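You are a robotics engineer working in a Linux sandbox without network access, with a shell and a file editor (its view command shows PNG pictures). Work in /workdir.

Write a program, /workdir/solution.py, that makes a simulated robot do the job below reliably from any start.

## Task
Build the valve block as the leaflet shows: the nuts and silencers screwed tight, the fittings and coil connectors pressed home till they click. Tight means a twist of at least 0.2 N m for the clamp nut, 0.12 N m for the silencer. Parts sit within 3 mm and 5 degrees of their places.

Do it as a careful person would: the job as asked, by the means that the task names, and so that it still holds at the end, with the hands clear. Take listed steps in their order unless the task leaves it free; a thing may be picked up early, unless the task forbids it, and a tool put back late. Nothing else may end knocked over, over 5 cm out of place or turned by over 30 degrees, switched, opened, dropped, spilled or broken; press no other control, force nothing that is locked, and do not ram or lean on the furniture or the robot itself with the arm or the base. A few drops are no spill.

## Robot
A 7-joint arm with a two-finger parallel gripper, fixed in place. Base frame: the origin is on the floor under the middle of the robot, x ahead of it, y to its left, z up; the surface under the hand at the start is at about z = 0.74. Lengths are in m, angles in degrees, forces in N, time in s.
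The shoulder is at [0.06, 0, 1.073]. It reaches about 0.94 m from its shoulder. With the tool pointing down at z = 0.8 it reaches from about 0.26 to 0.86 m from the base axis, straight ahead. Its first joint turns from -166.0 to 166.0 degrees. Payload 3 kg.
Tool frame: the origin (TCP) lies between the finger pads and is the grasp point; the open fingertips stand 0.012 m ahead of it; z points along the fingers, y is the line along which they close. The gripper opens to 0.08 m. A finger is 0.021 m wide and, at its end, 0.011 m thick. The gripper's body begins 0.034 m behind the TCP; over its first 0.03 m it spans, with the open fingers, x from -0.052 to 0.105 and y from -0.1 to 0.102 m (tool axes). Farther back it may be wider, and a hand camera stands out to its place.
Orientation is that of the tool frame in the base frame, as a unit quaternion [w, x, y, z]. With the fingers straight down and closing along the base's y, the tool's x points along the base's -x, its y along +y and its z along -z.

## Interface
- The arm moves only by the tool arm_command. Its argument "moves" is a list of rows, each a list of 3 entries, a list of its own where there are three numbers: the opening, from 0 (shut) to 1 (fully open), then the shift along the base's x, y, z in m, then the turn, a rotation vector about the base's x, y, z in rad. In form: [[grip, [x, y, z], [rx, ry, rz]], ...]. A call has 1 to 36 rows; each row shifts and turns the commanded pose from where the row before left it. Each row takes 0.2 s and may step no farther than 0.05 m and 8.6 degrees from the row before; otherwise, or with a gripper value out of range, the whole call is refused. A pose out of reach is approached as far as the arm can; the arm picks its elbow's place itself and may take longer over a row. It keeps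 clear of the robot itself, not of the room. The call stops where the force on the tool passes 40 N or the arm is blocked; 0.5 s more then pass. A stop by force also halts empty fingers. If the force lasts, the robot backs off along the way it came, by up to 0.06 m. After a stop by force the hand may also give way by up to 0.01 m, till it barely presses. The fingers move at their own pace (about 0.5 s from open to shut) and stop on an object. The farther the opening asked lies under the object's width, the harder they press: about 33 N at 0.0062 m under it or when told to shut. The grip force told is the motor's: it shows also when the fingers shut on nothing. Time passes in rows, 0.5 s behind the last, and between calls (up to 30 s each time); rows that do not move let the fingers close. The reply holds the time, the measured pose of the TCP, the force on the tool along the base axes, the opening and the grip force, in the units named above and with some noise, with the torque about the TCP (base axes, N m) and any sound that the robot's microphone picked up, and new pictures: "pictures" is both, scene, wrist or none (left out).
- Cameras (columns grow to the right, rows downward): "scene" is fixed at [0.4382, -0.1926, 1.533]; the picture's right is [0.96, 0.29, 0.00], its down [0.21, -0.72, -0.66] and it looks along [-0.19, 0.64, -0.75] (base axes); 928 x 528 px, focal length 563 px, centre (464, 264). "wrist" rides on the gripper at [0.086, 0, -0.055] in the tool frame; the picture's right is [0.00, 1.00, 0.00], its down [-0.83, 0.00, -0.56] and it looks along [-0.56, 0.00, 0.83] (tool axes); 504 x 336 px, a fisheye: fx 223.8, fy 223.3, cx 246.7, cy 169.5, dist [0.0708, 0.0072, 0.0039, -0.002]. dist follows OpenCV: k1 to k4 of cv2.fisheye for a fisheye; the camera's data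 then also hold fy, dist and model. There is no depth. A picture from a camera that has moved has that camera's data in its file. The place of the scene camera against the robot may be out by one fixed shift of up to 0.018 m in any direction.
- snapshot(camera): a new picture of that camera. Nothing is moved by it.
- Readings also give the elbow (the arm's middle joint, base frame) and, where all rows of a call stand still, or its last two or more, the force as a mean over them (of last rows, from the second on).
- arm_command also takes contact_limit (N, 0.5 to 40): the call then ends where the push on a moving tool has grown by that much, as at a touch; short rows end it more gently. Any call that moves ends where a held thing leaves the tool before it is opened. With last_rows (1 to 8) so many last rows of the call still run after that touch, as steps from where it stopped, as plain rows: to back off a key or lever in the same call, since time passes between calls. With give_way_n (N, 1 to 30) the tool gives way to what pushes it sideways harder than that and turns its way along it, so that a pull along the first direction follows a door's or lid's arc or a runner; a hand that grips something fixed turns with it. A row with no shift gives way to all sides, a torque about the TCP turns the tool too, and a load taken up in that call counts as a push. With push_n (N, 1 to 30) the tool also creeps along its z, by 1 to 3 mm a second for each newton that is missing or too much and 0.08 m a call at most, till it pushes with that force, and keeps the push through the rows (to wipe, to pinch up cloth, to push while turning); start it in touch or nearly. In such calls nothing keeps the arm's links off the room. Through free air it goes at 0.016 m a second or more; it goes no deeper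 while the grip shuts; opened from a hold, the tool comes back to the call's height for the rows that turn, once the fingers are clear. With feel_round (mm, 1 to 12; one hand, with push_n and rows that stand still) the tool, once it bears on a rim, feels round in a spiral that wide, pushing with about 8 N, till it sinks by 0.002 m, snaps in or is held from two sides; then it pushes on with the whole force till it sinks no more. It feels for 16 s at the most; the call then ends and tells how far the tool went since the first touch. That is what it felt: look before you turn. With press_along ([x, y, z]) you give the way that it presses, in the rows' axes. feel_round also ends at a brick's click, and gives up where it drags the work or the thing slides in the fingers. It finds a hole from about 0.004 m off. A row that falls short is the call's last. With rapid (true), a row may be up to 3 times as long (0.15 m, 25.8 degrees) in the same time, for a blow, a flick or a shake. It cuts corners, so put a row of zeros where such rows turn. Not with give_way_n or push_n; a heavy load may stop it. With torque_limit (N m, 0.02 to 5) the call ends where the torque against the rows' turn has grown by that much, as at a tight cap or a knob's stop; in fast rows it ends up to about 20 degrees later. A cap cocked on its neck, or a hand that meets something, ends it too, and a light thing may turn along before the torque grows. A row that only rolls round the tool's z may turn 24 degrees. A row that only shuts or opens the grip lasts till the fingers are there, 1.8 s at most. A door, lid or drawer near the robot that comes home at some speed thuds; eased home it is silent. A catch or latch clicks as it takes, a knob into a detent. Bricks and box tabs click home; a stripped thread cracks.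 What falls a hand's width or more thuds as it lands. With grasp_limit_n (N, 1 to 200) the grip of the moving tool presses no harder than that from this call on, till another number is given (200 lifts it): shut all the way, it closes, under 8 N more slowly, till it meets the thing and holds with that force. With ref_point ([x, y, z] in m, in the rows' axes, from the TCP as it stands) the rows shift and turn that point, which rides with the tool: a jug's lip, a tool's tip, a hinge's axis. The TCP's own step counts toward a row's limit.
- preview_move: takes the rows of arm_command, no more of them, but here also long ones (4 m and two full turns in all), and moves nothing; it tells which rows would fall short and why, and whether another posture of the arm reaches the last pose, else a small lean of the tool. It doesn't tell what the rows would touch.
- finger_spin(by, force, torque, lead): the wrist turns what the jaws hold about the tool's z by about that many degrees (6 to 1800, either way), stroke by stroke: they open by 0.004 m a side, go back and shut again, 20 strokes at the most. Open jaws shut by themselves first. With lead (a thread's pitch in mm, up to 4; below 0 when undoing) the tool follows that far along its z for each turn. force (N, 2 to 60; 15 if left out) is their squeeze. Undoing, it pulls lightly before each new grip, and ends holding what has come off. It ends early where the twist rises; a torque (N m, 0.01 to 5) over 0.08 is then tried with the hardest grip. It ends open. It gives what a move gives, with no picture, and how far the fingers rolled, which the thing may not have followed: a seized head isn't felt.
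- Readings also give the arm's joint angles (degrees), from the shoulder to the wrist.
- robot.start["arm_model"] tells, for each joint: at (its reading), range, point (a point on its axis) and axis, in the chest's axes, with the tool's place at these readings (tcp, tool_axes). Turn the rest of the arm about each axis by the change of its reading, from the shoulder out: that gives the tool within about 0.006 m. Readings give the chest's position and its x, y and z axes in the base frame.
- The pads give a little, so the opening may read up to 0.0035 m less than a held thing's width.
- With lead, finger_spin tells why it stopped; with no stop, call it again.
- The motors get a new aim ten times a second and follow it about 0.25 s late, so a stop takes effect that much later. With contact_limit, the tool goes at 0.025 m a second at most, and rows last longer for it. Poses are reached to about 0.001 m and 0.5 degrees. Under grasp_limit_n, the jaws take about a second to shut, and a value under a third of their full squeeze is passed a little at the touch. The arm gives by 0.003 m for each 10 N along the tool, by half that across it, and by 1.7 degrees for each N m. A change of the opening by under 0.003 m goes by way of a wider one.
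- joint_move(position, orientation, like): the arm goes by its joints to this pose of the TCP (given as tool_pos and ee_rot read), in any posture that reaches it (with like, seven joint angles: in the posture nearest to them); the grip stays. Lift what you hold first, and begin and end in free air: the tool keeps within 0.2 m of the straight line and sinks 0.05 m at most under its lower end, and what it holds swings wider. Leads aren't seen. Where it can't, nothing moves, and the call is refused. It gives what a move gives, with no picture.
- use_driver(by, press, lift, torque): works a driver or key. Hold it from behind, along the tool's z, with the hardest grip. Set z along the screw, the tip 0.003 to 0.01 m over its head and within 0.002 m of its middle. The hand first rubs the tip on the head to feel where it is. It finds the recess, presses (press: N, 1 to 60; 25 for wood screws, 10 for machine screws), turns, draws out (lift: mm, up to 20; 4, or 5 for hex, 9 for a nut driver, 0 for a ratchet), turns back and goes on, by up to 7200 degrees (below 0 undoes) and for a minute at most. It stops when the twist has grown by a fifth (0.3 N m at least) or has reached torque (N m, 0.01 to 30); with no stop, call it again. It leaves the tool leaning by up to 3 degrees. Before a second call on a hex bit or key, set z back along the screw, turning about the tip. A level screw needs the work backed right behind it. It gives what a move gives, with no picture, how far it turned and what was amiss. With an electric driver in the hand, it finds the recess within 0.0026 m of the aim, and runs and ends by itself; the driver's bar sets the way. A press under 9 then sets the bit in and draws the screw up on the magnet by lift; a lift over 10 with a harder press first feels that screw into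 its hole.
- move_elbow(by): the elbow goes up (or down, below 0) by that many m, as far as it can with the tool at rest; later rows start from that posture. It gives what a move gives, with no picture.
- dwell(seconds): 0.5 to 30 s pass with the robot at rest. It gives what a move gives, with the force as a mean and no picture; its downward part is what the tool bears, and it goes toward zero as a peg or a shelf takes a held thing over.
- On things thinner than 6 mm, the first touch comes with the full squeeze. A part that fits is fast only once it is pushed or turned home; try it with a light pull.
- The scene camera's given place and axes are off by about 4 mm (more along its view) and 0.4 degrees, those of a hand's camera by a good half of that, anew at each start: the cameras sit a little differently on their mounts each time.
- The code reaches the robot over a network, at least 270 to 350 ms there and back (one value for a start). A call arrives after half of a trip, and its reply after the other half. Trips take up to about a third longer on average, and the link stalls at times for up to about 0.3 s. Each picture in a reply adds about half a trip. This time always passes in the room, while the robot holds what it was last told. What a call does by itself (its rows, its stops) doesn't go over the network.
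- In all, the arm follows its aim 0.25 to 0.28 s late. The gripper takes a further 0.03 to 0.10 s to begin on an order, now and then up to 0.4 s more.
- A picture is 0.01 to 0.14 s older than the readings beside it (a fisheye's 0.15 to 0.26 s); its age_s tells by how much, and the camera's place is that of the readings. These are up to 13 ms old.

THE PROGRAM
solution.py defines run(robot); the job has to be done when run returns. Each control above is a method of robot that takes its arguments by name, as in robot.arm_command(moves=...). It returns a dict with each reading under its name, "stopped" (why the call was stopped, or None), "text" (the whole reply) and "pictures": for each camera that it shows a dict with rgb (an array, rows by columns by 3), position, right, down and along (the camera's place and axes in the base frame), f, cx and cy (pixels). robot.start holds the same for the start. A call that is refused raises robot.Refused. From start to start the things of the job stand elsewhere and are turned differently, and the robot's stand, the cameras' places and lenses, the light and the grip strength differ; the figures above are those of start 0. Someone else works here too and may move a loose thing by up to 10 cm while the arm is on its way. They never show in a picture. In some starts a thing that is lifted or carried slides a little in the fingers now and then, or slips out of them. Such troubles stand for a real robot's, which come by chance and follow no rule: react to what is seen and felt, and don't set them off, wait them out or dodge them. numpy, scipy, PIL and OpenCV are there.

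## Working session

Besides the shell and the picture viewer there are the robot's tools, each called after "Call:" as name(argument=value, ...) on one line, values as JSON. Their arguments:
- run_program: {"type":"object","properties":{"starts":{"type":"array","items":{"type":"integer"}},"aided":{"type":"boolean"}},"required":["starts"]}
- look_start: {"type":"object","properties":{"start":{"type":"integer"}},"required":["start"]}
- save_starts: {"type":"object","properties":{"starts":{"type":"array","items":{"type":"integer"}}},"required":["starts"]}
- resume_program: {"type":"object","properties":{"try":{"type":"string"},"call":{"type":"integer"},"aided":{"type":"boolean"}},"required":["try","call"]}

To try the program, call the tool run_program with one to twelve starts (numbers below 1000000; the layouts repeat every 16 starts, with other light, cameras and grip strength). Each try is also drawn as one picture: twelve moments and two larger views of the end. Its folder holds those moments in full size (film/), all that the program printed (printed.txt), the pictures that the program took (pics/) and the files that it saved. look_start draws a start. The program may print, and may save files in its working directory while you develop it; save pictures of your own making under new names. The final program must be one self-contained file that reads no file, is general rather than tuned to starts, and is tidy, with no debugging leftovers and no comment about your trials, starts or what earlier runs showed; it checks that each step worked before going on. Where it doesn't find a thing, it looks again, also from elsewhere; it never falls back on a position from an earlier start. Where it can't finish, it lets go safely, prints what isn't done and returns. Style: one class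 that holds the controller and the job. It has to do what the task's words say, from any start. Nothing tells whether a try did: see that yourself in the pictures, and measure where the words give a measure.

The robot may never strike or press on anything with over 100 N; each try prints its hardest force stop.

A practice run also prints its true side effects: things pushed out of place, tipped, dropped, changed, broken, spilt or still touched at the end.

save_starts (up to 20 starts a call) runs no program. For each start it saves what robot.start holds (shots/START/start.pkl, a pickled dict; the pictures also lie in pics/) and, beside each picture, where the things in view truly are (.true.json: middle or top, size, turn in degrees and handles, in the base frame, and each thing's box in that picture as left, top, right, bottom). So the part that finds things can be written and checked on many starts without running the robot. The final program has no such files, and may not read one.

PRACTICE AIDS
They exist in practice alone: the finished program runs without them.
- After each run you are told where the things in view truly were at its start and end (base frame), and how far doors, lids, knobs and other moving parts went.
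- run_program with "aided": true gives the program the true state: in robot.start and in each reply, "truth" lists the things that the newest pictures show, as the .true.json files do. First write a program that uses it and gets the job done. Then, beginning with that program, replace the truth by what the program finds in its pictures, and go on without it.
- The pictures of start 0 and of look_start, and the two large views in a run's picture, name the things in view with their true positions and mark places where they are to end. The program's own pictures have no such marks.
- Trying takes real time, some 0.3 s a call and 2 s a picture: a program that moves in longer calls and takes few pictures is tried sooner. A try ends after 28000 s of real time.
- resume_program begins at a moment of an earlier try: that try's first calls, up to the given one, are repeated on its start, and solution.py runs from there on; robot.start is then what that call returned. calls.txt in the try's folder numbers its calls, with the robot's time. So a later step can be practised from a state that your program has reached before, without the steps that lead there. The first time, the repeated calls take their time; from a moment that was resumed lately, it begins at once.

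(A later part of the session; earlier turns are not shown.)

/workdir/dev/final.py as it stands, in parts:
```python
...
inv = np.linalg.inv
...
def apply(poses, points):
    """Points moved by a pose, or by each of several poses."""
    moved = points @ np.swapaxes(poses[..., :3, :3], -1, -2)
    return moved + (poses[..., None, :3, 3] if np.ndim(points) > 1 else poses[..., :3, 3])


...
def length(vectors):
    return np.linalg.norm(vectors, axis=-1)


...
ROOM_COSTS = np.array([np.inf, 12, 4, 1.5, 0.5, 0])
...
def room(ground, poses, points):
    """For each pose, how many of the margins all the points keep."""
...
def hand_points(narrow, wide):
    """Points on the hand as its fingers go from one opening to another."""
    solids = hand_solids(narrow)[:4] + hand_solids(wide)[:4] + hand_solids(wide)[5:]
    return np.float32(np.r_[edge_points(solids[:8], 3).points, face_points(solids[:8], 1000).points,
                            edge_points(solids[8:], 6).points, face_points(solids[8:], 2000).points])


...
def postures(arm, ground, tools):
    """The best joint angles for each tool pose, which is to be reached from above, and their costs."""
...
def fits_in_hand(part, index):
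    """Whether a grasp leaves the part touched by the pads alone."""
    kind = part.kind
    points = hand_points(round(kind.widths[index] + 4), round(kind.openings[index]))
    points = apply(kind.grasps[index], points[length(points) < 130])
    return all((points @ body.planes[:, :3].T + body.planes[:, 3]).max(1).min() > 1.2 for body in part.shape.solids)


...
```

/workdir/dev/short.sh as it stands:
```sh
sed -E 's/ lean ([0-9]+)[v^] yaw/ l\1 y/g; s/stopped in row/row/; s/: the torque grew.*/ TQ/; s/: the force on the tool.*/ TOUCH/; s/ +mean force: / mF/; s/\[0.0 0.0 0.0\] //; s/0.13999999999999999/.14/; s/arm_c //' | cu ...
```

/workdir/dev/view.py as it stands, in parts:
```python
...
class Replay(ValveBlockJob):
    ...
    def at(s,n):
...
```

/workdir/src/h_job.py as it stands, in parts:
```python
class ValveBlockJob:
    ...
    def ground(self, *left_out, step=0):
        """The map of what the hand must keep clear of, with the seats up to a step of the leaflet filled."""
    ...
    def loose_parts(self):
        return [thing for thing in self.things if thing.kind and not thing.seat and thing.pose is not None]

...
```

```bash
cd /workdir; cat src/a_geometry.py | sed -n 1,151p; sed -n 1,149p src/b_models.py
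```

```text
"""Builds the valve block: silencers, fittings, valves, clamp bar, nuts, coil connectors.

Lengths are in mm and angles in degrees. Poses are 4 x 4 matrices in the base frame, lowered
so that the table top is z = 0. Things are modelled as sets of convex solids; the same models
serve to find them in the pictures and to keep the hand clear of them.
"""
from functools import lru_cache
from itertools import product
from types import SimpleNamespace as Record

import cv2
import numpy as np
from scipy.spatial import ConvexHull
from scipy.spatial.transform import Rotation

TABLE_HEIGHT = 740.0
OVERHANG = 27.0  # how far the arm may stand out over a table edge that has a wall behind it
GIVE = 0.3  # how far the arm yields to a newton along the tool
X, Y, Z = np.eye(3)
inv = np.linalg.inv


# Poses

def motion(steps):
    """Poses from rows of a shift and a rotation vector."""
    steps = np.asarray(steps, float)
    poses = np.tile(np.eye(4), steps.shape[:-1] + (1, 1))
    turns = Rotation.from_rotvec(steps[..., 3:].reshape(-1, 3), degrees=True).as_matrix()
    poses[..., :3, :3] = turns.reshape(steps.shape[:-1] + (3, 3))
    poses[..., :3, 3] = steps[..., :3]
    return poses


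def shift(x=0.0, y=0.0, z=0.0):
    return motion(np.stack(np.broadcast_arrays(x, y, z, 0, 0, 0), -1))


def turn(axis, degrees):
    return motion(np.multiply.outer(degrees, np.r_[0, 0, 0, axis]))


def apply(poses, points):
    """Points moved by a pose, or by each of several poses."""
    moved = points @ np.swapaxes(poses[..., :3, :3], -1, -2)
    return moved + (poses[..., None, :3, 3] if np.ndim(points) > 1 else poses[..., :3, 3])


def stepped(pose, way, swing):
    """A pose shifted, and turned about its own origin, in base axes."""
    return shift(*pose[:3, 3] + way) @ motion(np.r_[0, 0, 0, swing]) @ shift(*-pose[:3, 3]) @ pose


def spin(start, goal):
    """Rotation vector from one orientation to another, in base axes."""
    change = goal[..., :3, :3] @ np.swapaxes(start[..., :3, :3], -1, -2)
    return Rotation.from_matrix(change).as_rotvec(degrees=True)


def length(vectors):
    return np.linalg.norm(vectors, axis=-1)


def unit(vectors):
    return vectors / (length(vectors)[..., None] + 1e-9)


def down(x, y, z, yaw, tilt=0.0):
    """Tool pose with the fingers down; the camera is behind the yaw, and rises with the tilt."""
    return shift(x, y, z) @ turn(Z, yaw) @ turn(Y, 180 + np.asarray(tilt))


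# Solids and shapes

def solid(colour, corners):
    """Convex solid with its bounding planes, triangles, and edges with the faces that meet there."""
    corners = np.array(corners, float)
    hull = ConvexHull(corners)
    face, side = np.nonzero(hull.neighbors > np.arange(len(hull.simplices))[:, None])
    meeting = hull.equations[np.c_[face, hull.neighbors[face, side]], :3]
    ends = corners[hull.simplices[face[:, None], (side[:, None] + [1, 2]) % 3]]
    bent = (meeting[:, 0] * meeting[:, 1]).sum(1) < 0.9999
    return Record(colour=colour, corners=corners, edges=ends[bent], meeting=meeting[bent],
                  planes=np.unique(hull.equations.round(5), axis=0).astype(np.float32),
                  triangles=corners[hull.simplices], normals=hull.equations[:, :3])


def box(colour, width, depth, low, high, x=0.0, y=0.0):
    spans = (x - width / 2, x + width / 2), (y - depth / 2, y + depth / 2), (low, high)
    return solid(colour, list(product(*spans)))


def rod(colour, radius, low, high, x=0.0, y=0.0, sides=16, top=None):
    angles = np.arange(sides) * 2 * np.pi / sides
    ring = np.c_[np.cos(angles), np.sin(angles), np.zeros(sides)]
    return solid(colour, np.r_[ring * radius + [x, y, low], ring * (top or radius) + [x, y, high]])


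def entry(body, eye, rays):
    """How far from the eye each ray enters a solid; infinite where it misses."""
    slope = np.tensordot(body.planes[:, :3], rays, (1, -1)) + np.float32(1e-12)
    eye = np.reshape(eye, (1,) * (rays.ndim - eye.ndim) + eye.shape)
    reach = -np.moveaxis(eye @ body.planes[:, :3].T + body.planes[:, 3], -1, 0) / slope
    near, far = (reach * (slope < 0)).max(0), (reach + np.float32(1e20) * (slope < 0)).min(0)
    return np.where((0 < near) & (near < far), near, np.inf)


def in_sight(solids, points, eye):
    """Which points no solid hides from the eye."""
    rays = (points - eye).astype(np.float32)
    distance = length(rays)
    rays, eye = rays / distance[..., None], eye.astype(np.float32)
    return np.all([entry(body, eye, rays) > distance - 0.4 for body in solids], 0)


def edge_points(solids, step):
    """Points along the edges, with their directions, adjoining faces and shares of length."""
    edges = np.concatenate([body.edges for body in solids])
    ways = edges[:, 1] - edges[:, 0]
    counts = np.ceil(length(ways) / step).astype(int)
    index = np.repeat(np.arange(len(edges)), counts)
    along = np.concatenate([(np.arange(count) + 0.5) / count for count in counts])
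    return Record(points=edges[index, 0] + along[:, None] * ways[index], ways=unit(ways)[index],
                  meeting=np.concatenate([body.meeting for body in solids])[index],
                  size=(length(ways) / counts)[index])


def edges_in_sight(solids, edges, eye):
    """Which edge points show: sharp edges in front, and the outline of round faces."""
    facing = ((eye - edges.points)[..., None, :] * edges.meeting).sum(-1) > 0
    smooth = (edges.meeting[:, 0] * edges.meeting[:, 1]).sum(1) > 0.8
    shown = np.where(smooth, facing[..., 0] != facing[..., 1], facing.any(-1))
    return shown & in_sight(solids, edges.points, eye)


def face_points(solids, count):
    """Points strewn over the faces. Small solids tell the most, so they get more than their share."""
    chance = np.random.default_rng(0)
    areas = [length(np.cross(*(body.triangles[:, 1:] - body.triangles[:, :1]).swapaxes(0, 1))) / 2
             for body in solids]
    shares = np.array([area.sum() for area in areas])
    shares = shares * (shares.max() / shares).clip(max=8) ** 0.5
    columns = []
    for body, area, share in zip(solids, areas, shares):
        number = int(np.ceil(count * share / shares.sum()))
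        picked = np.searchsorted(area.cumsum(), (np.arange(number) + 0.5) / number * area.sum())
        points = np.einsum('nk,nkd->nd', chance.dirichlet([1, 1, 1], number), body.triangles[picked])
        columns.append((points, body.normals[picked], np.full(number, share / number),
                        np.full(number, SHADE[body.colour])))
    points, normals, size, colour = map(np.concatenate, zip(*columns))
    return Record(points=points, normals=normals, size=size, colour=colour)


# Colours as seen against the table's: log red over green, log blue over green, log brightness.
# Each is a list of clusters, given by their middle and their spread.
PALE_BLUE = (0.0, 0.01, 0.0), (0.024, 0.06, 0.5)
ALUMINIUM = (0.14, -0.08, 0.15), (0.05, 0.09, 0.45)
COLOURS = {
    'table': [PALE_BLUE],
    'wall': [((-0.6, 0.9, -0.9), (0.4, 0.3, 0.6))],
    'red': [((1.0, -0.08, -0.78), (0.28, 0.13, 0.4))],
    'green': [((-0.6, -0.44, -0.85), (0.2, 0.15, 0.4))],
    'blue': [((-0.37, 0.38, -0.76), (0.13, 0.11, 0.35))],
    'cyan': [((-0.4, 0.22, -0.1), (0.14, 0.07, 0.3))],
    'orange': [((0.55, -0.8, -0.3), (0.1, 0.26, 0.45))],
    'brass': [((0.31, -0.63, -0.4), (0.09, 0.22, 0.6))],
    'bronze': [((0.29, -0.28, -0.24), (0.06, 0.1, 0.4))],
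    'wood': [((0.31, -0.37, -0.3), (0.06, 0.1, 0.55))],
    'black': [((0.07, -0.02, -1.1), (0.1, 0.09, 0.3))],
    'dark': [((0.11, -0.05, -0.7), (0.05, 0.07, 0.4))],
    'grey': [((0.11, -0.07, -0.2), (0.045, 0.06, 0.35))],
    'light': [ALUMINIUM],
    'mirror': [PALE_BLUE, ALUMINIUM, ((0.06, 0.25, -0.2), (0.06, 0.18, 0.35))],
    'unknown': [],
}
SHADE = {name: index for index, name in enumerate(COLOURS)}

BLOCK_TOP = 31.2
STATIONS = {'blue valve': -54, 'green valve': -18, 'blanking block': 18, 'red valve': 54}
SILENCER_PORTS = (-121.3, -29.4), (121.3, -29.4)
FITTING_PORTS = (-54, -34), (-18, -34), (54, -34)
STUDS = (-96, 10), (96, 10)
HOLDER_TOP = 17
HOLDER_HOLES = (-26, -48), (-26, 0), (-26, 48), (26, -30), (26, 30)


def manifold_solids():
    top = BLOCK_TOP
    solids = [box('light', 276, 100, 7.3, top), box('dark', 296, 114, 0, 7.3),
              rod('brass', 6.1, top, top + 0.6, 18, -34, sides=6)]
    solids += [rod('grey', 5, top, top + 0.05, *port) for port in SILENCER_PORTS + FITTING_PORTS]
    for x in STATIONS.values():
        solids += [rod('black', 6.1, top, top + 0.05, x, 2), rod('brass', 4.6, top, top + 7.8, x, 2, top=2.8),
                   rod('black', 4.7, top, top + 0.05, x, 30), rod('brass', 3.2, top, top + 6.2, x, 30, top=2.5)]
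    for stud in STUDS:
        solids += [rod('light', 6.4, top, 57.7, *stud, sides=6), rod('light', 2.9, 57.7, 80.2, *stud)]
    return solids


def block_solids(colour):
    return [box(colour, 22, 56, 0, 26.2), rod('black', 5, -0.1, 0, y=-14), rod('black', 3.6, -0.1, 0, y=14)]


def valve_solids(colour):
    return block_solids(colour) + [
        box('black', 20.8, 20.9, 26.2, 39.7, y=17.3), box('light', 10, 10, 39.7, 45.8, y=17.1),
        rod('brass', 2.6, 26.2, 26.3, y=-22, sides=12)]


@lru_cache
def hand_solids(opening):
    """In the tool's frame: the fingers, the body as it is seen and as it touches things, the camera, the wrist."""
    def taper(*levels):
        return solid('unknown', [(x * half, y, z) for half, inner, outer, z in levels
                                 for x in (-1, 1) for y in (inner, outer)])

    def level(side, half, inner, outer, z):
        return half, side * (opening / 2 + inner), side * (opening / 2 + outer), z

    fingers = [taper(*(level(side, *sizes) for sizes in levels)) for side in (-1, 1) for levels in (
        [(10.5, 0, 11.5, 12), (10.5, 0, 12, -4)],
        [(12, 1, 23.5, -4), (15.5, 8, 27, -33)])]
    bulges = [rod('unknown', 35, -33, -53, -2, y, 12, top=51).corners for y in (-55, 58)]
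    body = np.concatenate([*bulges, *(corners - 97 * Z for corners in bulges),
                           taper((32, -99, 101, -33), (32, -104, 104, -150)).corners])
    camera = [(x, y, z) for x, z in ((73, -61), (95, -48), (108, -64), (108, -90), (40, -110), (40, -85))
              for y in (-13, 13)]
    return fingers + [taper((21, -102, 102, -33), (31, -104, 104, -60), (31, -104, 104, -108)),
                      solid('unknown', body), solid('unknown', camera), rod('unknown', 48, -220, -108, sides=8)]


def sight_lines(count):
    """Directions spread evenly over a sphere."""
    height, angle = 1 - (2 * np.arange(count) + 1) / count, np.arange(count) * np.pi * (3 - 5 ** 0.5)
    return np.c_[np.sqrt(1 - height ** 2)[:, None] * np.c_[np.cos(angle), np.sin(angle)], height]


SIGHTS = sight_lines(200)


def probe(shape, eyes, count):
    """For each eye: points on the faces and edges that it sees, the faces' colours, and the worth of both."""
    faces, edges, eyes = shape.faces, shape.edges, eyes[:, None]
    facing = (unit(eyes - faces.points) * faces.normals).sum(-1).clip(0)
    areas = facing * faces.size * in_sight(shape.solids, faces.points, eyes)
    lengths = edges_in_sight(shape.solids, edges, eyes) * edges.size * (3 + shape.radius / 20)
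    lots = (np.arange(count) + 0.5) / count
    spots, lines = (np.array([np.searchsorted(row, lots * row[-1]) for row in weights.cumsum(1)])
                    for weights in (areas, lengths))
    points = np.concatenate([faces.points[spots], edges.points[lines], (edges.points + edges.ways)[lines]], 1)
    return np.float32(points.swapaxes(1, 2)), faces.colour[spots], np.c_[areas.sum(1), lengths.sum(1)]


def make_shape(solids, key, rests=(), step=2.0, doubt=0.42, stress=1, is_round=False, slopes=False):
    """A thing's model.

    It has a key colour, which may be stressed, ways to rest besides upright, and a rating that is too poor.
    """
    corners = np.concatenate([body.corners for body in solids])
    middle, half = (corners.min(0) + corners.max(0)) / 2, np.ptp(corners, axis=0) / 2
    rests = np.array([np.eye(4)] + [turn(*rest) for rest in rests]) @ shift(*-middle)
    rests[:, 2, 3] -= apply(rests, corners)[..., 2].min(1)
    shape = Record(solids=solids, corners=corners, middle=middle, radius=length(half), rests=rests,
                   marks=middle + np.outer([1, -1], Z * length(half) if is_round else half),
                   faces=face_points(solids, 600), edges=edge_points(solids, step),
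                   key=SHADE[key], doubt=doubt, is_round=is_round, slopes=slopes)
    shape.faces.size[shape.faces.colour == shape.key] *= stress
    eyes = np.split(middle + SIGHTS * (150 + shape.radius), 20)
    shape.probes = [np.concatenate(column) for column in zip(*(probe(shape, some, 40) for some in eyes))]
    return shape


def make_shapes():
    """All things on the table, in the order in which they are looked for."""
    block_rests = (Y, 90), (Y, -90), (X, 90), (X, -90)
    round_rests = (Y, 90), (Y, 180)
    sheet = solid('light', list(product((-210, 210), (-2, 2), (0, 328))) @ turn(X, 36)[:3, :3])
    bar = [box('dark', 215.7, 15.9, 0, 9.7)] + [rod('black', 3.5, -0.1, 9.8, x) for x, _ in STUDS]
    rest = [box('wood', 9.5, 44, 0, 12, -70), box('wood', 9.5, 44, 0, 12, 70), box('wood', 130, 11.5, 0, 4)]
    holder = [box('dark', 92, 136, 0, HOLDER_TOP)]
    holder += [rod('black', 5.3, HOLDER_TOP, HOLDER_TOP + 0.05, *hole) for hole in HOLDER_HOLES]
    silencer = [rod('brass', 3.5, 0, 9), rod('black', 12.2, 9, 24.3), rod('bronze', 10.1, 24.3, 46.5, top=8.1)]
    nut = [rod('orange', 13.5, 0, 16, top=12.9), rod('brass', 5.2, 16, 16.1), rod('black', 3.3, -0.1, 16.2)]
    connector = [box('grey', 21.5, 21.5, 0, 21.4), rod('orange', 5.7, 21.4, 26), box('black', 12, 12, -0.1, 0)]
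    fitting = [rod('mirror', 3.6, 0, 10.5), rod('mirror', 6.8, 10.5, 26.5), rod('light', 6.8, 26.5, 29.3, top=5.5),
               rod('cyan', 7, 29.3, 31.9), rod('blue', 2.9, 31.9, 32)]
    return {
        'leaflet': make_shape([sheet], 'light', step=5),
        'manifold': make_shape(manifold_solids(), 'light', step=4, doubt=0.55),
        'holder': make_shape(holder, 'dark', step=4, doubt=0.6),
        'clamp bar': make_shape(bar, 'dark', [(X, 90)], doubt=0.6, slopes=True),
        'rest': make_shape(rest, 'wood', doubt=0.35),
        **{f'{colour} valve': make_shape(valve_solids(colour), colour, [*block_rests, (X, 157)])
           for colour in ('red', 'green', 'blue')},
        'nut': make_shape(nut, 'orange', round_rests, is_round=True),
        'silencer': make_shape(silencer, 'bronze', [*round_rests, (Y, 100)], is_round=True),
        'connector': make_shape(connector, 'grey', round_rests),
        'fitting': make_shape(fitting, 'cyan', round_rests, doubt=0.29, stress=5, is_round=True),
        'blanking block': make_shape(block_solids('mirror'), 'mirror', [*block_rests, (Y, 180)]),
    }
```

```bash
cd /workdir/runs/023_start179; grep -n "MISHAP\|^>move\|^<move" log.txt | cut -c1-170 | tail -32; grep -n "connector" log.txt | tail -12 | cut -c1-170
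```

```text
620: MISHAP the fitting does not go in
679:>move plan fitting cost 40.3 seats False w14/30 at [216.5 51.6 34.7] lean 30v yaw -268.6
727:<move  plan fitting cost 40.3 seats False w14/30 at [216.5 51.6 34.7] lean 30v yaw -268.6 cpu 10.9
732:>move plan fitting cost 1.2 seats True w14/30 at [218.9 72.5 37.5] lean 0v yaw -240.1
790:<move  plan fitting cost 1.2 seats True w14/30 at [218.8 72.5 37.5] lean 0v yaw -240.1 cpu 7.7
793:>move plan clamp bar cost 21.3 seats False w16/32 at [4.5 103.9 25.3] lean 0v yaw -178.5
837:<move  plan clamp bar cost 21.3 seats False w16/32 at [4.5 103.9 25.3] lean 0v yaw -178.5 cpu 6.8
848:>move plan green valve cost 0.7 seats True w21/37 at [-202.3 -52.3 40.6] lean 0v yaw -186.9
900:<move  plan green valve cost 0.7 seats True w21/37 at [-202.3 -51.9 40.6] lean 0v yaw -186.9 cpu 3.9
909:>move plan blue valve cost 0.6 seats True w21/37 at [-234.1 -7.5 40.6] lean 0v yaw 28.7
961:<move  plan blue valve cost 0.6 seats True w21/37 at [-234.3 -8.2 40.6] lean 0v yaw 28.8 cpu 4.4
968:>move plan red valve cost 0.8 seats True w21/37 at [-190.2 38.0 40.6] lean 0v yaw -165.2
1020:<move  plan red valve cost 0.8 seats True w21/37 at [-190.1 37.7 40.6] lean 0v yaw -165.2 cpu 4.8
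1025:>move plan blanking block cost 1.2 seats True w56/72 at [-275.6 110.0 22.1] lean 0v yaw -180.9
1076:<move  plan blanking block cost 1.2 seats True w56/72 at [-275.9 110.2 22.1] lean 0v yaw -180.9 cpu 4.3
1081:>move plan clamp bar cost 4.3 seats True w16/32 at [235.2 159.3 16.6] lean 0v yaw -149.9
1139:<move  plan clamp bar cost 4.3 seats True w16/32 at [235.4 159.1 16.6] lean 0v yaw -149.9 cpu 7.1
1146:>move plan nut cost 1.5 seats True w27/43 at [131.9 191.0 15.1] lean 0v yaw -231.4
1194:<move  plan nut cost 1.5 seats True w27/43 at [132.1 190.9 15.1] lean 0v yaw -231.3 cpu 4.1
1259:>move plan nut cost 1.7 seats True w27/43 at [322.1 95.5 15.1] lean 0v yaw -188.6
1307:<move  plan nut cost 1.7 seats True w27/43 at [322.0 95.6 15.1] lean 0v yaw -188.7 cpu 4.2
1379:>move plan connector cost 1.6 seats True w22/38 at [-121.2 144.7 19.1] lean 0v yaw -213.7
1430:<move  plan connector cost 1.6 seats True w22/38 at [-122.7 144.3 19.1] lean 0v yaw -213.4 cpu 4.3
1437:>move plan connector cost 1.7 seats True w22/38 at [-20.1 215.0 19.1] lean 0v yaw -233.9
1489:<move  plan connector cost 1.7 seats True w22/38 at [-19.3 214.9 19.1] lean 0v yaw -234.1 cpu 3.9
1495: MISHAP no way to take hold of the connector
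1541: MISHAP no way to take hold of the connector
1587: MISHAP no way to take hold of the connector
1633: MISHAP no way to take hold of the connector
1679: MISHAP no way to take hold of the connector
1725: MISHAP no way to take hold of the connector
1771: MISHAP no way to take hold of the connector
1722: <plan plan connector cost inf seats False cpu 0.6
1723: >plan connector [-311.3 -31.5 0.1] lean 0^ yaw 47.1
1724: <plan plan connector cost inf seats False cpu 2.5
1725: MISHAP no way to take hold of the connector
1758:    connector [-54.0 33.3 71.2] lean 0^ yaw 0.0 [358 453 824]
1759:    connector [-18.0 33.3 71.2] lean 0^ yaw 0.0 [383 427 824]
1760:    connector [-311.6 -31.1 0.1] lean 0^ yaw 47.1 [130 590 753]
1767: >plan connector [-311.6 -31.1 0.1] lean 0^ yaw 47.1
1768: <plan plan connector cost inf seats False cpu 0.7
1769: >plan connector [-311.6 -31.1 0.1] lean 0^ yaw 47.1
1770: <plan plan connector cost inf seats False cpu 2.6
1771: MISHAP no way to take hold of the connector
```

View /workdir/runs/023_start179/film.png

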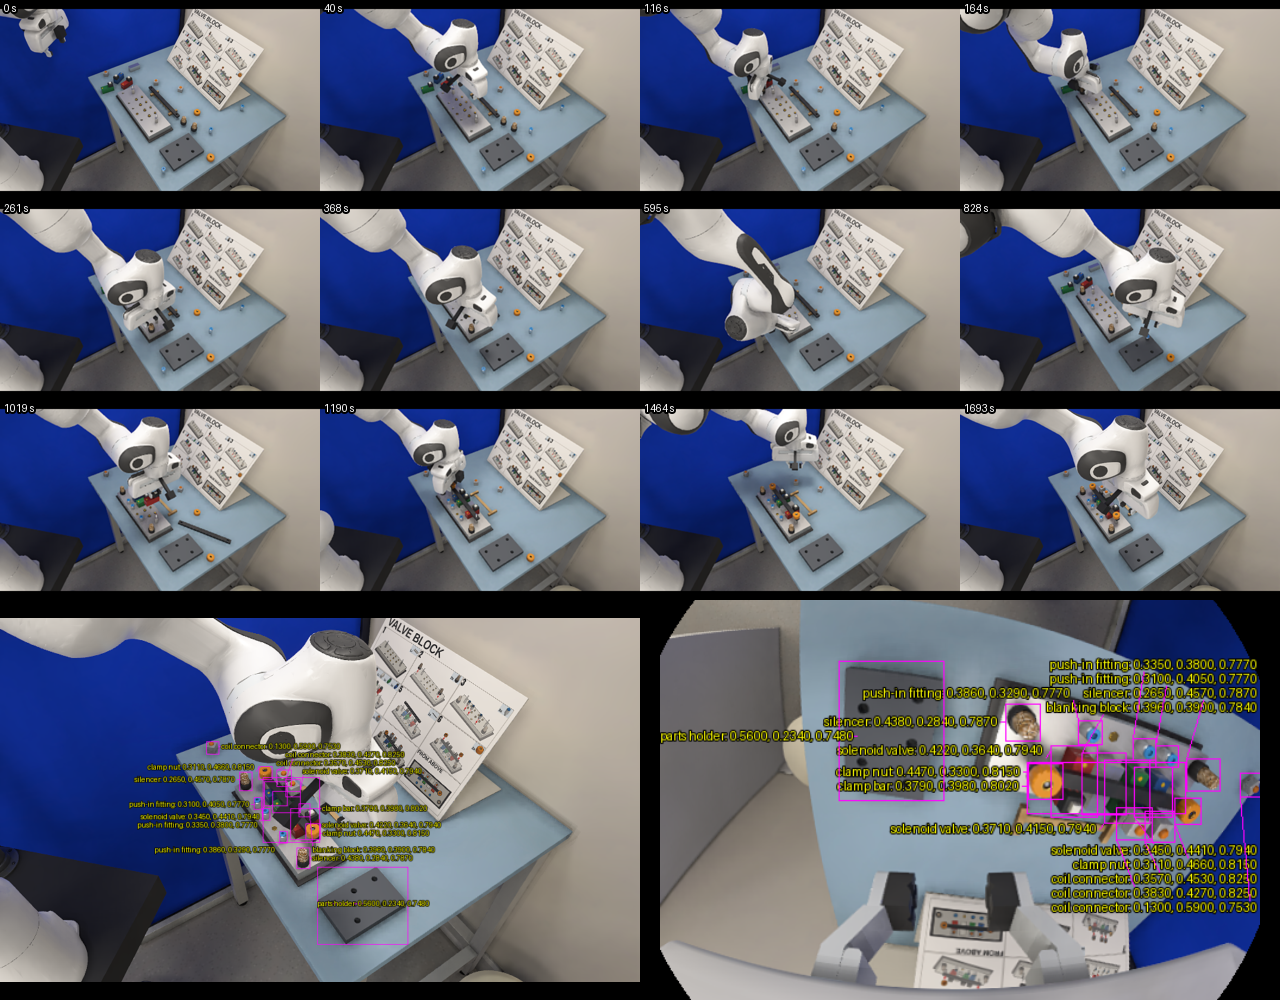

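```bash
cd /workdir; cat src/c_vision0.py src/d_vision1.py | head -140; cd dev; cat > q1.py <<'E'
from view import *
j=Replay('023_start179'); n=max(j.looks); j.at(n)
part=[t for t in j.loose_parts()][0]
print(part.name,(inv(j.table.pose)@part.pose)[:2].round(2),'table',j.table.width,j.table.depth,'shoulder',apply(inv(j.table.pose),j.arm.pivots[0]).round())
for w in j.table.walls: print(w.corners.min(0).round(),w.corners.max(0).round())
k=part.kind; g=j.ground(part)
rows=[]
for i in np.flatnonzero(k.costs<30):
    T=part.pose@k.twins@k.approaches[i]; T=T[T[:,2,2]<-.6]
    if len(T): rows+=[(i,t,r) for t,r in zip(T,room(g,T,hand_points(round(k.widths[i]),round(k.openings[i])))) if r]
print(len(rows))
if rows:
    T=np.array([r[1] for r in rows]); q,st=postures(j.arm,g,T)
    for a in np.argsort([k.costs[r[0]]+ROOM_COSTS[r[2]]+min(s,50) for r,s in zip(rows,st)])[:12]:
        i,t,r=rows[a]; print('    w',k.widths[i],k.costs[i],'lean',np.degrees(np.arccos(-t[2,2])).round(),'room',r,q[a].round(),st[a].round(1),'wrist dist',length(t[:3,3]-200*t[:3,2]-j.arm.pivots[0]).round(),fits_in_hand(part,i))
E
export OMP_NUM_THREADS=1; python3 q1.py
```

```text
# Cameras

def project(view, points):
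    """Pixels, as column + 1j * row, of points given in the camera's frame."""
    right, below, ahead = np.moveaxis(points, -1, 0)
    if view.lens is None:
        scale = 1 / np.maximum(ahead, 1)
    else:
        radius = np.sqrt(right * right + below * below) + 1e-6
        angle = np.minimum(np.arctan2(radius, ahead), 1.6)
        scale = angle * np.polyval(view.lens, angle * angle) / radius
    return right * scale * view.focal[0] + view.centre[0] + 1j * (below * scale * view.focal[1] + view.centre[1])


@lru_cache
def pixel_rays(size, focal, centre, lens):
    """Direction of every pixel in the camera's frame."""
    flat = (np.stack(np.indices(size)[::-1], -1) - centre) / focal
    radius = length(flat) + 1e-9
    angle = np.arctan(radius) if lens is None else radius
    for _ in range(0 if lens is None else 8):
        angle = radius / np.polyval(lens, angle ** 2)
    return np.dstack([flat * (np.sin(angle) / radius)[..., None], np.cos(angle)]).astype(np.float32)


def make_view(picture, mount=np.eye(4)):
    """A picture with its camera, whose given place is corrected by the mount."""
    axes = np.transpose([picture['right'], picture['down'], picture['along']])
    given = shift(*np.multiply(picture['position'], 1000) - TABLE_HEIGHT * Z)
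    given[:3, :3] = Rotation.from_matrix(axes).as_matrix()
    lens = (*picture['dist'][::-1], 1.0) if 'dist' in picture else None
    focal, centre = (picture['f'], picture.get('fy', picture['f'])), (picture['cx'] - 0.5, picture['cy'] - 0.5)
    image = cv2.GaussianBlur(picture['rgb'].astype(np.float32), (0, 0), 0.6)
    rays = pixel_rays(image.shape[:2], focal, centre, lens)
    rim = cv2.dilate(np.uint8((picture['rgb'].max(2) < 3) & (rays[..., 2] < 0.6)), np.ones((9, 9))) > 0
    rim[:3] = rim[-3:] = rim[:, :3] = rim[:, -3:] = True
    return Record(image=image, given=given, pose=given @ mount, rays=rays, rim=rim, masks=[],
                  lens=lens and np.float32(lens), focal=focal, centre=centre)


def pixel_index(view, pixels):
    """Flat index of the nearest pixels; outside the picture, that of its rim."""
    height, width = view.image.shape[:2]
    rows, columns = (pixels.imag + 0.5).astype(np.int32), (pixels.real + 0.5).astype(np.int32)
    return rows.clip(0, height - 1) * width + columns.clip(0, width - 1)


def paint(view, solids, pose):
    """Adds solids to what the view is expected to show."""
    local = inv(view.pose) @ pose
    eye, axes = inv(local)[:3, 3].astype(np.float32), local[:3, :3].astype(np.float32)
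    for body in solids:
        along = np.linspace(body.edges[:, 0], body.edges[:, 1], 7).reshape(-1, 3)
        points = apply(local, along)
        if points[:, 2].max() > 0:
            pixels = project(view, points)
            window = tuple(slice(max(int(line.min()) - 3, 0), max(int(line.max()) + 4, 0))
                           for line in (pixels.imag, pixels.real))
            depth = entry(body, eye, view.rays[window] @ axes)
            nearer = depth < view.depth[window]
            view.depth[window][nearer] = depth[nearer]
            view.expected[window][nearer] = SHADE[body.colour]


def expect(view, scenery):
    """Works out the depth and colour of each pixel from the view's masks and some pairs of solids and pose."""
    view.depth = np.where(view.rim, 0, 1e4).astype(np.float32)
    view.expected = np.full(view.rim.shape, SHADE['unknown'], np.uint8)
    for solids, pose in view.masks + scenery:
        paint(view, solids, pose)


# Finding things

def find_edges(view, pixels, normals, span):
    """Offset along each normal to the clearest edge nearby, and how clear that is."""
    offsets = np.arange(-span - 1, span + 1.01, 0.25)
    path = pixels[:, None] + offsets * normals[:, None]
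    profile = cv2.remap(view.image, np.float32(path.real), np.float32(path.imag), cv2.INTER_CUBIC)
    slope, offsets = length(profile[:, 4:] - profile[:, :-4]), offsets[3:-3]
    before, here, after = slope[:, :-2], slope[:, 1:-1], slope[:, 2:]
    peaks = np.sqrt(here) * (here >= before) * (here > after) * np.exp(-0.5 * (offsets / span) ** 2)
    best = np.arange(len(pixels)), peaks.argmax(1)
    fine = 0.125 * (before - after)[best] / np.minimum((before + after - 2 * here)[best], -1e-6)
    return offsets[best[1]] + fine.clip(-0.25, 0.25), (here[best] / 12).clip(0, 1) * (peaks[best] > 1)


def align(shape, pose, views, spread, axes=np.eye(4), spans=(3, 2, 1.5, 1.5), mount=(1e-3,) * 6):
    """Fits a shape's edges to those in the views.

    The spread tells how far the pose may shift and turn along the given axes, the mount the same
    for the camera on the hand. Returns the pose, the camera's correction and the share that fits.
    """
    pivot = axes.copy()
    pivot[:3, 3] = apply(pose, shape.middle)
    stiffness = np.diag((0.7 / np.maximum(np.r_[spread, mount], 1e-3)) ** 2)
    state, share = np.zeros(12), 0.0
    for span in spans:
        states = state + np.r_[np.zeros((1, 12)), 0.02 * np.eye(12)]
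        poses = pivot @ motion(states[:, :6]) @ inv(pivot) @ pose
        slopes, misses, weights = [np.zeros((0, 12))], [[]], [[]]
        for view in views:
            local = inv(view.pose @ motion(states[:, 6:])) @ poses
            points = apply(local[0], shape.edges.points)
            shown = length(points) < view.depth.ravel()[pixel_index(view, project(view, points))] - 0.5
            shown &= edges_in_sight(shape.solids, shape.edges, inv(local[0])[:3, 3])
            if shown.any():
                pixels = project(view, apply(local, shape.edges.points[shown]))
                ahead = project(view, apply(local[0], (shape.edges.points + shape.edges.ways)[shown]))
                normals = 1j * np.exp(1j * np.angle(ahead - pixels[0]))
                offsets, clearness = find_edges(view, pixels[0], normals, span)
                slopes.append(((pixels[1:] - pixels[0]) / normals).real.T / 0.02)
                misses.append(offsets)
                weights.append([clearness * shape.edges.size[shown], shape.edges.size[shown]])
        if len(slopes) == 1:
            break
        slopes, misses = np.concatenate(slopes), np.concatenate(misses)
        weights, sizes = np.concatenate(weights[1:], 1)
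        step = np.zeros(12)
        for _ in range(8):
            trust = weights / (1 + ((misses - slopes @ step) / (0.25 * span)) ** 2) / 2
            step = np.linalg.solve(slopes.T @ (slopes * trust[:, None]) + stiffness,
                                   slopes.T @ (trust * misses) - stiffness @ state)
        state = state + step
        share = weights[abs(misses - slopes @ step) < 0.6].sum() / sizes.sum()
    return pivot @ motion(state[:6]) @ inv(pivot) @ pose, motion(state[6:]), share
connector [[   0.68   -0.73    0.   -310.32]
 [   0.73    0.68   -0.     84.06]] table 695.272901364625 611.3327479201319 shoulder [  55. -383.  333.]
[-548.  638.    0.] [548. 838. 900.]
[-575. -917.    0.] [-375.  917.  900.]
18
    w 21.6 2.0 lean 50.0 room 3 [0. 0. 0. 0. 0. 0. 0.] inf wrist dist 474.0 True
    w 21.6 2.0 lean 50.0 room 3 [0. 0. 0. 0. 0. 0. 0.] inf wrist dist 474.0 True
    w 21.6 4.5 lean 50.0 room 3 [0. 0. 0. 0. 0. 0. 0.] inf wrist dist 474.0 True
    w 21.6 4.5 lean 50.0 room 3 [0. 0. 0. 0. 0. 0. 0.] inf wrist dist 474.0 True
    w 21.6 3.0 lean 50.0 room 2 [0. 0. 0. 0. 0. 0. 0.] inf wrist dist 475.0 True
    w 21.6 3.0 lean 50.0 room 2 [0. 0. 0. 0. 0. 0. 0.] inf wrist dist 475.0 True
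    w 21.6 5.5 lean 50.0 room 2 [0. 0. 0. 0. 0. 0. 0.] inf wrist dist 475.0 True
    w 21.6 5.5 lean 50.0 room 2 [0. 0. 0. 0. 0. 0. 0.] inf wrist dist 475.0 True
    w 21.6 9.0 lean 50.0 room 3 [0. 0. 0. 0. 0. 0. 0.] inf wrist dist 474.0 True
    w 21.6 9.0 lean 50.0 room 3 [0. 0. 0. 0. 0. 0. 0.] inf wrist dist 474.0 True
    w 21.6 2.0 lean 50.0 room 1 [0. 0. 0. 0. 0. 0. 0.] inf wrist dist 477.0 True
    w 21.6 10.0 lean 50.0 room 2 [0. 0. 0. 0. 0. 0. 0.] inf wrist dist 475.0 True
```

```bash
cd /workdir/runs; grep -n "^>move\|MISHAP\|^>screw" 023_start187/log.txt | cut -c1-130; echo; n=$(grep -n "MISHAP the hand met" 023_start170/log.txt | cut -d: -f1); sed -n "$((n-22)),$((n+3))p" 023_start170/log.txt | sh ../dev/short.sh 170
```

```text
80:>move plan silencer cost 0.9 seats True w24/40 at [112.1 237.8 26.0] lean 0v yaw -245.2
129:>screw seat silencer -121
197:>move plan silencer cost 33.6 seats False w24/40 at [232.3 -91.8 17.1] lean 20v yaw 81.2
248:>move plan silencer cost 21.5 seats True w24/40 at [168.9 126.0 19.5] lean 40v yaw 0.0
300:>move plan silencer cost 2.0 seats True w24/40 at [237.5 70.5 34.0] lean 0v yaw -242.3
355:>screw seat silencer 121
425:>move plan fitting cost 0.8 seats True w14/30 at [336.3 75.1 26.5] lean 0v yaw -178.5
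483:>move plan fitting cost 2.2 seats True w14/30 at [136.3 -82.2 31.0] lean 0v yaw -94.3
539:>move plan fitting cost 3.1 seats True w14/30 at [92.6 88.0 31.0] lean 0v yaw -189.2
601:>move plan blue valve cost 1.2 seats True w21/37 at [-221.9 52.6 40.6] lean 0v yaw -193.6
662:>move plan blanking block cost 3.3 seats True w22/38 at [-203.3 -9.5 23.1] lean 0v yaw -221.2
675:  MISHAP the blanking block is not where it was
736:>move plan red valve cost 10.5 seats True w21/37 at [-325.8 -32.0 41.4] lean 10v yaw -178.1
794:>move plan green valve cost 10.6 seats True w21/37 at [-295.4 12.7 42.5] lean 20v yaw -37.6
853:>move plan blanking block cost 35.6 seats False w56/72 at [-237.7 -49.8 17.9] lean 10v yaw -108.3
918:>move plan clamp bar cost 49.0 seats False w10/26 at [-15.7 152.0 20.5] lean 2v yaw -219.6
975:>move plan clamp bar cost 44.6 seats False w10/26 at [-249.7 25.1 15.0] lean 0v yaw -239.7
1031:>move plan clamp bar cost 44.6 seats False w10/26 at [-249.7 25.1 15.0] lean 0v yaw -239.7
1088:>move plan clamp bar cost 44.6 seats False w10/26 at [-249.7 25.1 15.0] lean 0v yaw -239.7
1145:>move plan clamp bar cost 44.6 seats False w10/26 at [-249.7 25.1 15.0] lean 0v yaw -239.7
1201:>move plan clamp bar cost 44.6 seats False w10/26 at [-249.7 25.1 15.0] lean 0v yaw -239.7
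1258:>move plan clamp bar cost 44.6 seats False w10/26 at [-249.7 25.1 15.0] lean 0v yaw -239.7
1315:>move plan clamp bar cost 44.6 seats False w10/26 at [-249.7 25.1 15.0] lean 0v yaw -239.7
1371:>move plan clamp bar cost 44.6 seats False w10/26 at [-249.7 25.1 15.0] lean 0v yaw -239.7
1428:>move plan clamp bar cost 44.6 seats False w10/26 at [-249.7 25.1 15.0] lean 0v yaw -239.7
1493:>move plan nut cost 1.5 seats True w27/43 at [237.3 151.8 15.1] lean 0v yaw -240.1
1542:>screw seat nut 96
1609:>move plan nut cost 2.2 seats True w27/43 at [18.7 -93.5 15.1] lean 0v yaw -267.4
1659:>screw seat nut -96
1730:>move plan connector cost 1.7 seats True w22/38 at [-211.8 142.9 19.1] lean 0v yaw -165.6
1788:>move plan connector cost 7.9 seats True w22/38 at [-247.0 235.6 18.2] lean 30v yaw -76.9
1844:>move plan connector cost 8.3 seats True w22/38 at [-56.1 -95.0 18.7] lean 20v yaw -224.1

 >plan blue valve [-245.7 214.8 0.1] l0 y 75.2
 <plan plan blue valve cost 20.6 seats False w21/37 at [-260.1 218.6 40.2] l20 y -104.8 cpu 8.0
<choose plan blue valve cost 20.6 seats False w21/37 at [-260.1 218.6 40.2] l20 y -104.8 cpu 12.0
>move plan blue valve cost 20.6 seats False w21/37 at [-260.1 218.6 40.2] l20 y -104.8
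 >inspect blue valve [-245.7 214.8 0.1] l0 y 75.2  36.900
  #325 659s 1x [0.0 0.0 16.1] r0 g28  -> [53.5 33.1 112.8] l0 y 89.8 F[-0.7 0.4 -0.5] Tz0.01 w28.6 g0  
  #326 664s joint   -> [-260.6 218.4 115.0] l20 y -104.8 F[-0.8 0.0 1.1] Tz0.03 w28.6 g0  
  #327 665s 1x [0.0 0.0 -14.8] r0 g37  -> [-260.8 218.7 100.5] l20 y -104.8 F[0.2 0.0 -0.5] Tz0.03 w37.2 g0  
  #328 look
    identify q0.80 seen1.40 [-245.2 215.1 0.1] l0 y 75.3
 <inspect  blue valve [-245.2 215.1 0.1] l0 y 75.3 cpu 1.0
 >plan blue valve [-245.2 215.1 0.1] l0 y 75.3
 <plan plan blue valve cost 20.6 seats False w21/37 at [-259.6 218.9 40.2] l20 y -104.7 cpu 7.4
 >pick plan blue valve cost 20.6 seats False w21/37 at [-259.6 218.9 40.2] l20 y -104.7
  #329 675s joint   -> [-259.3 219.1 100.6] l20 y -104.8 F[0.4 -0.2 0.2] Tz0.01 w37.2 g0  
  #330 677s 2x [0.0 0.0 -30.0] r0 g37  -> [-260.1 219.8 70.5] l20 y -104.8 F[0.3 0.0 1.1] Tz0.00 w37.2 g0  
  #331 look
  >refit blue valve [-245.2 215.1 0.1] l0 y 75.3 
     settle q0.80 seen1.62 moved [-0.1 0.0 -0.0] [0.0 0.0 -0.2]
  <refit True blue valve [-245.3 215.1 0.1] l0 y 75.2 cpu 0.1
  #332 679s 2x [-0.0 0.0 -6.0] r0 g37  -> [-259.6 219.3 63.3] l20 y -104.8 F[0.1 0.7 -0.7] Tz0.00 w37.2 g0  
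  #333 681s 5x [0.0 0.0 -24.0] r0 g37 conta=4.0 -> [-260.8 219.2 47.5] l20 y -104.9 F[-0.3 -0.7 0.6] Tz-0.03 w37.4 g0 STOP row 5 TOUCH
  MISHAP the hand met something
<move  plan blue valve cost 20.6 seats False w21/37 at [-260.1 218.6 40.2] l20 y -104.8 cpu 8.9
#334 683s 4x [0.0 0.0 20.0] r0 g37  -> [-259.9 218.8 67.5] l20 y -104.8 F[0.5 -1.0 0.5] Tz-0.02 w37.5 g0  
#335 685s 7x [0.0 0.0 147.5] r0 g37  -> [-259.6 219.5 214.5] l20 y -104.8 F[-0.7 0.0 -0.6] Tz0.02 w37.5 g0  
```

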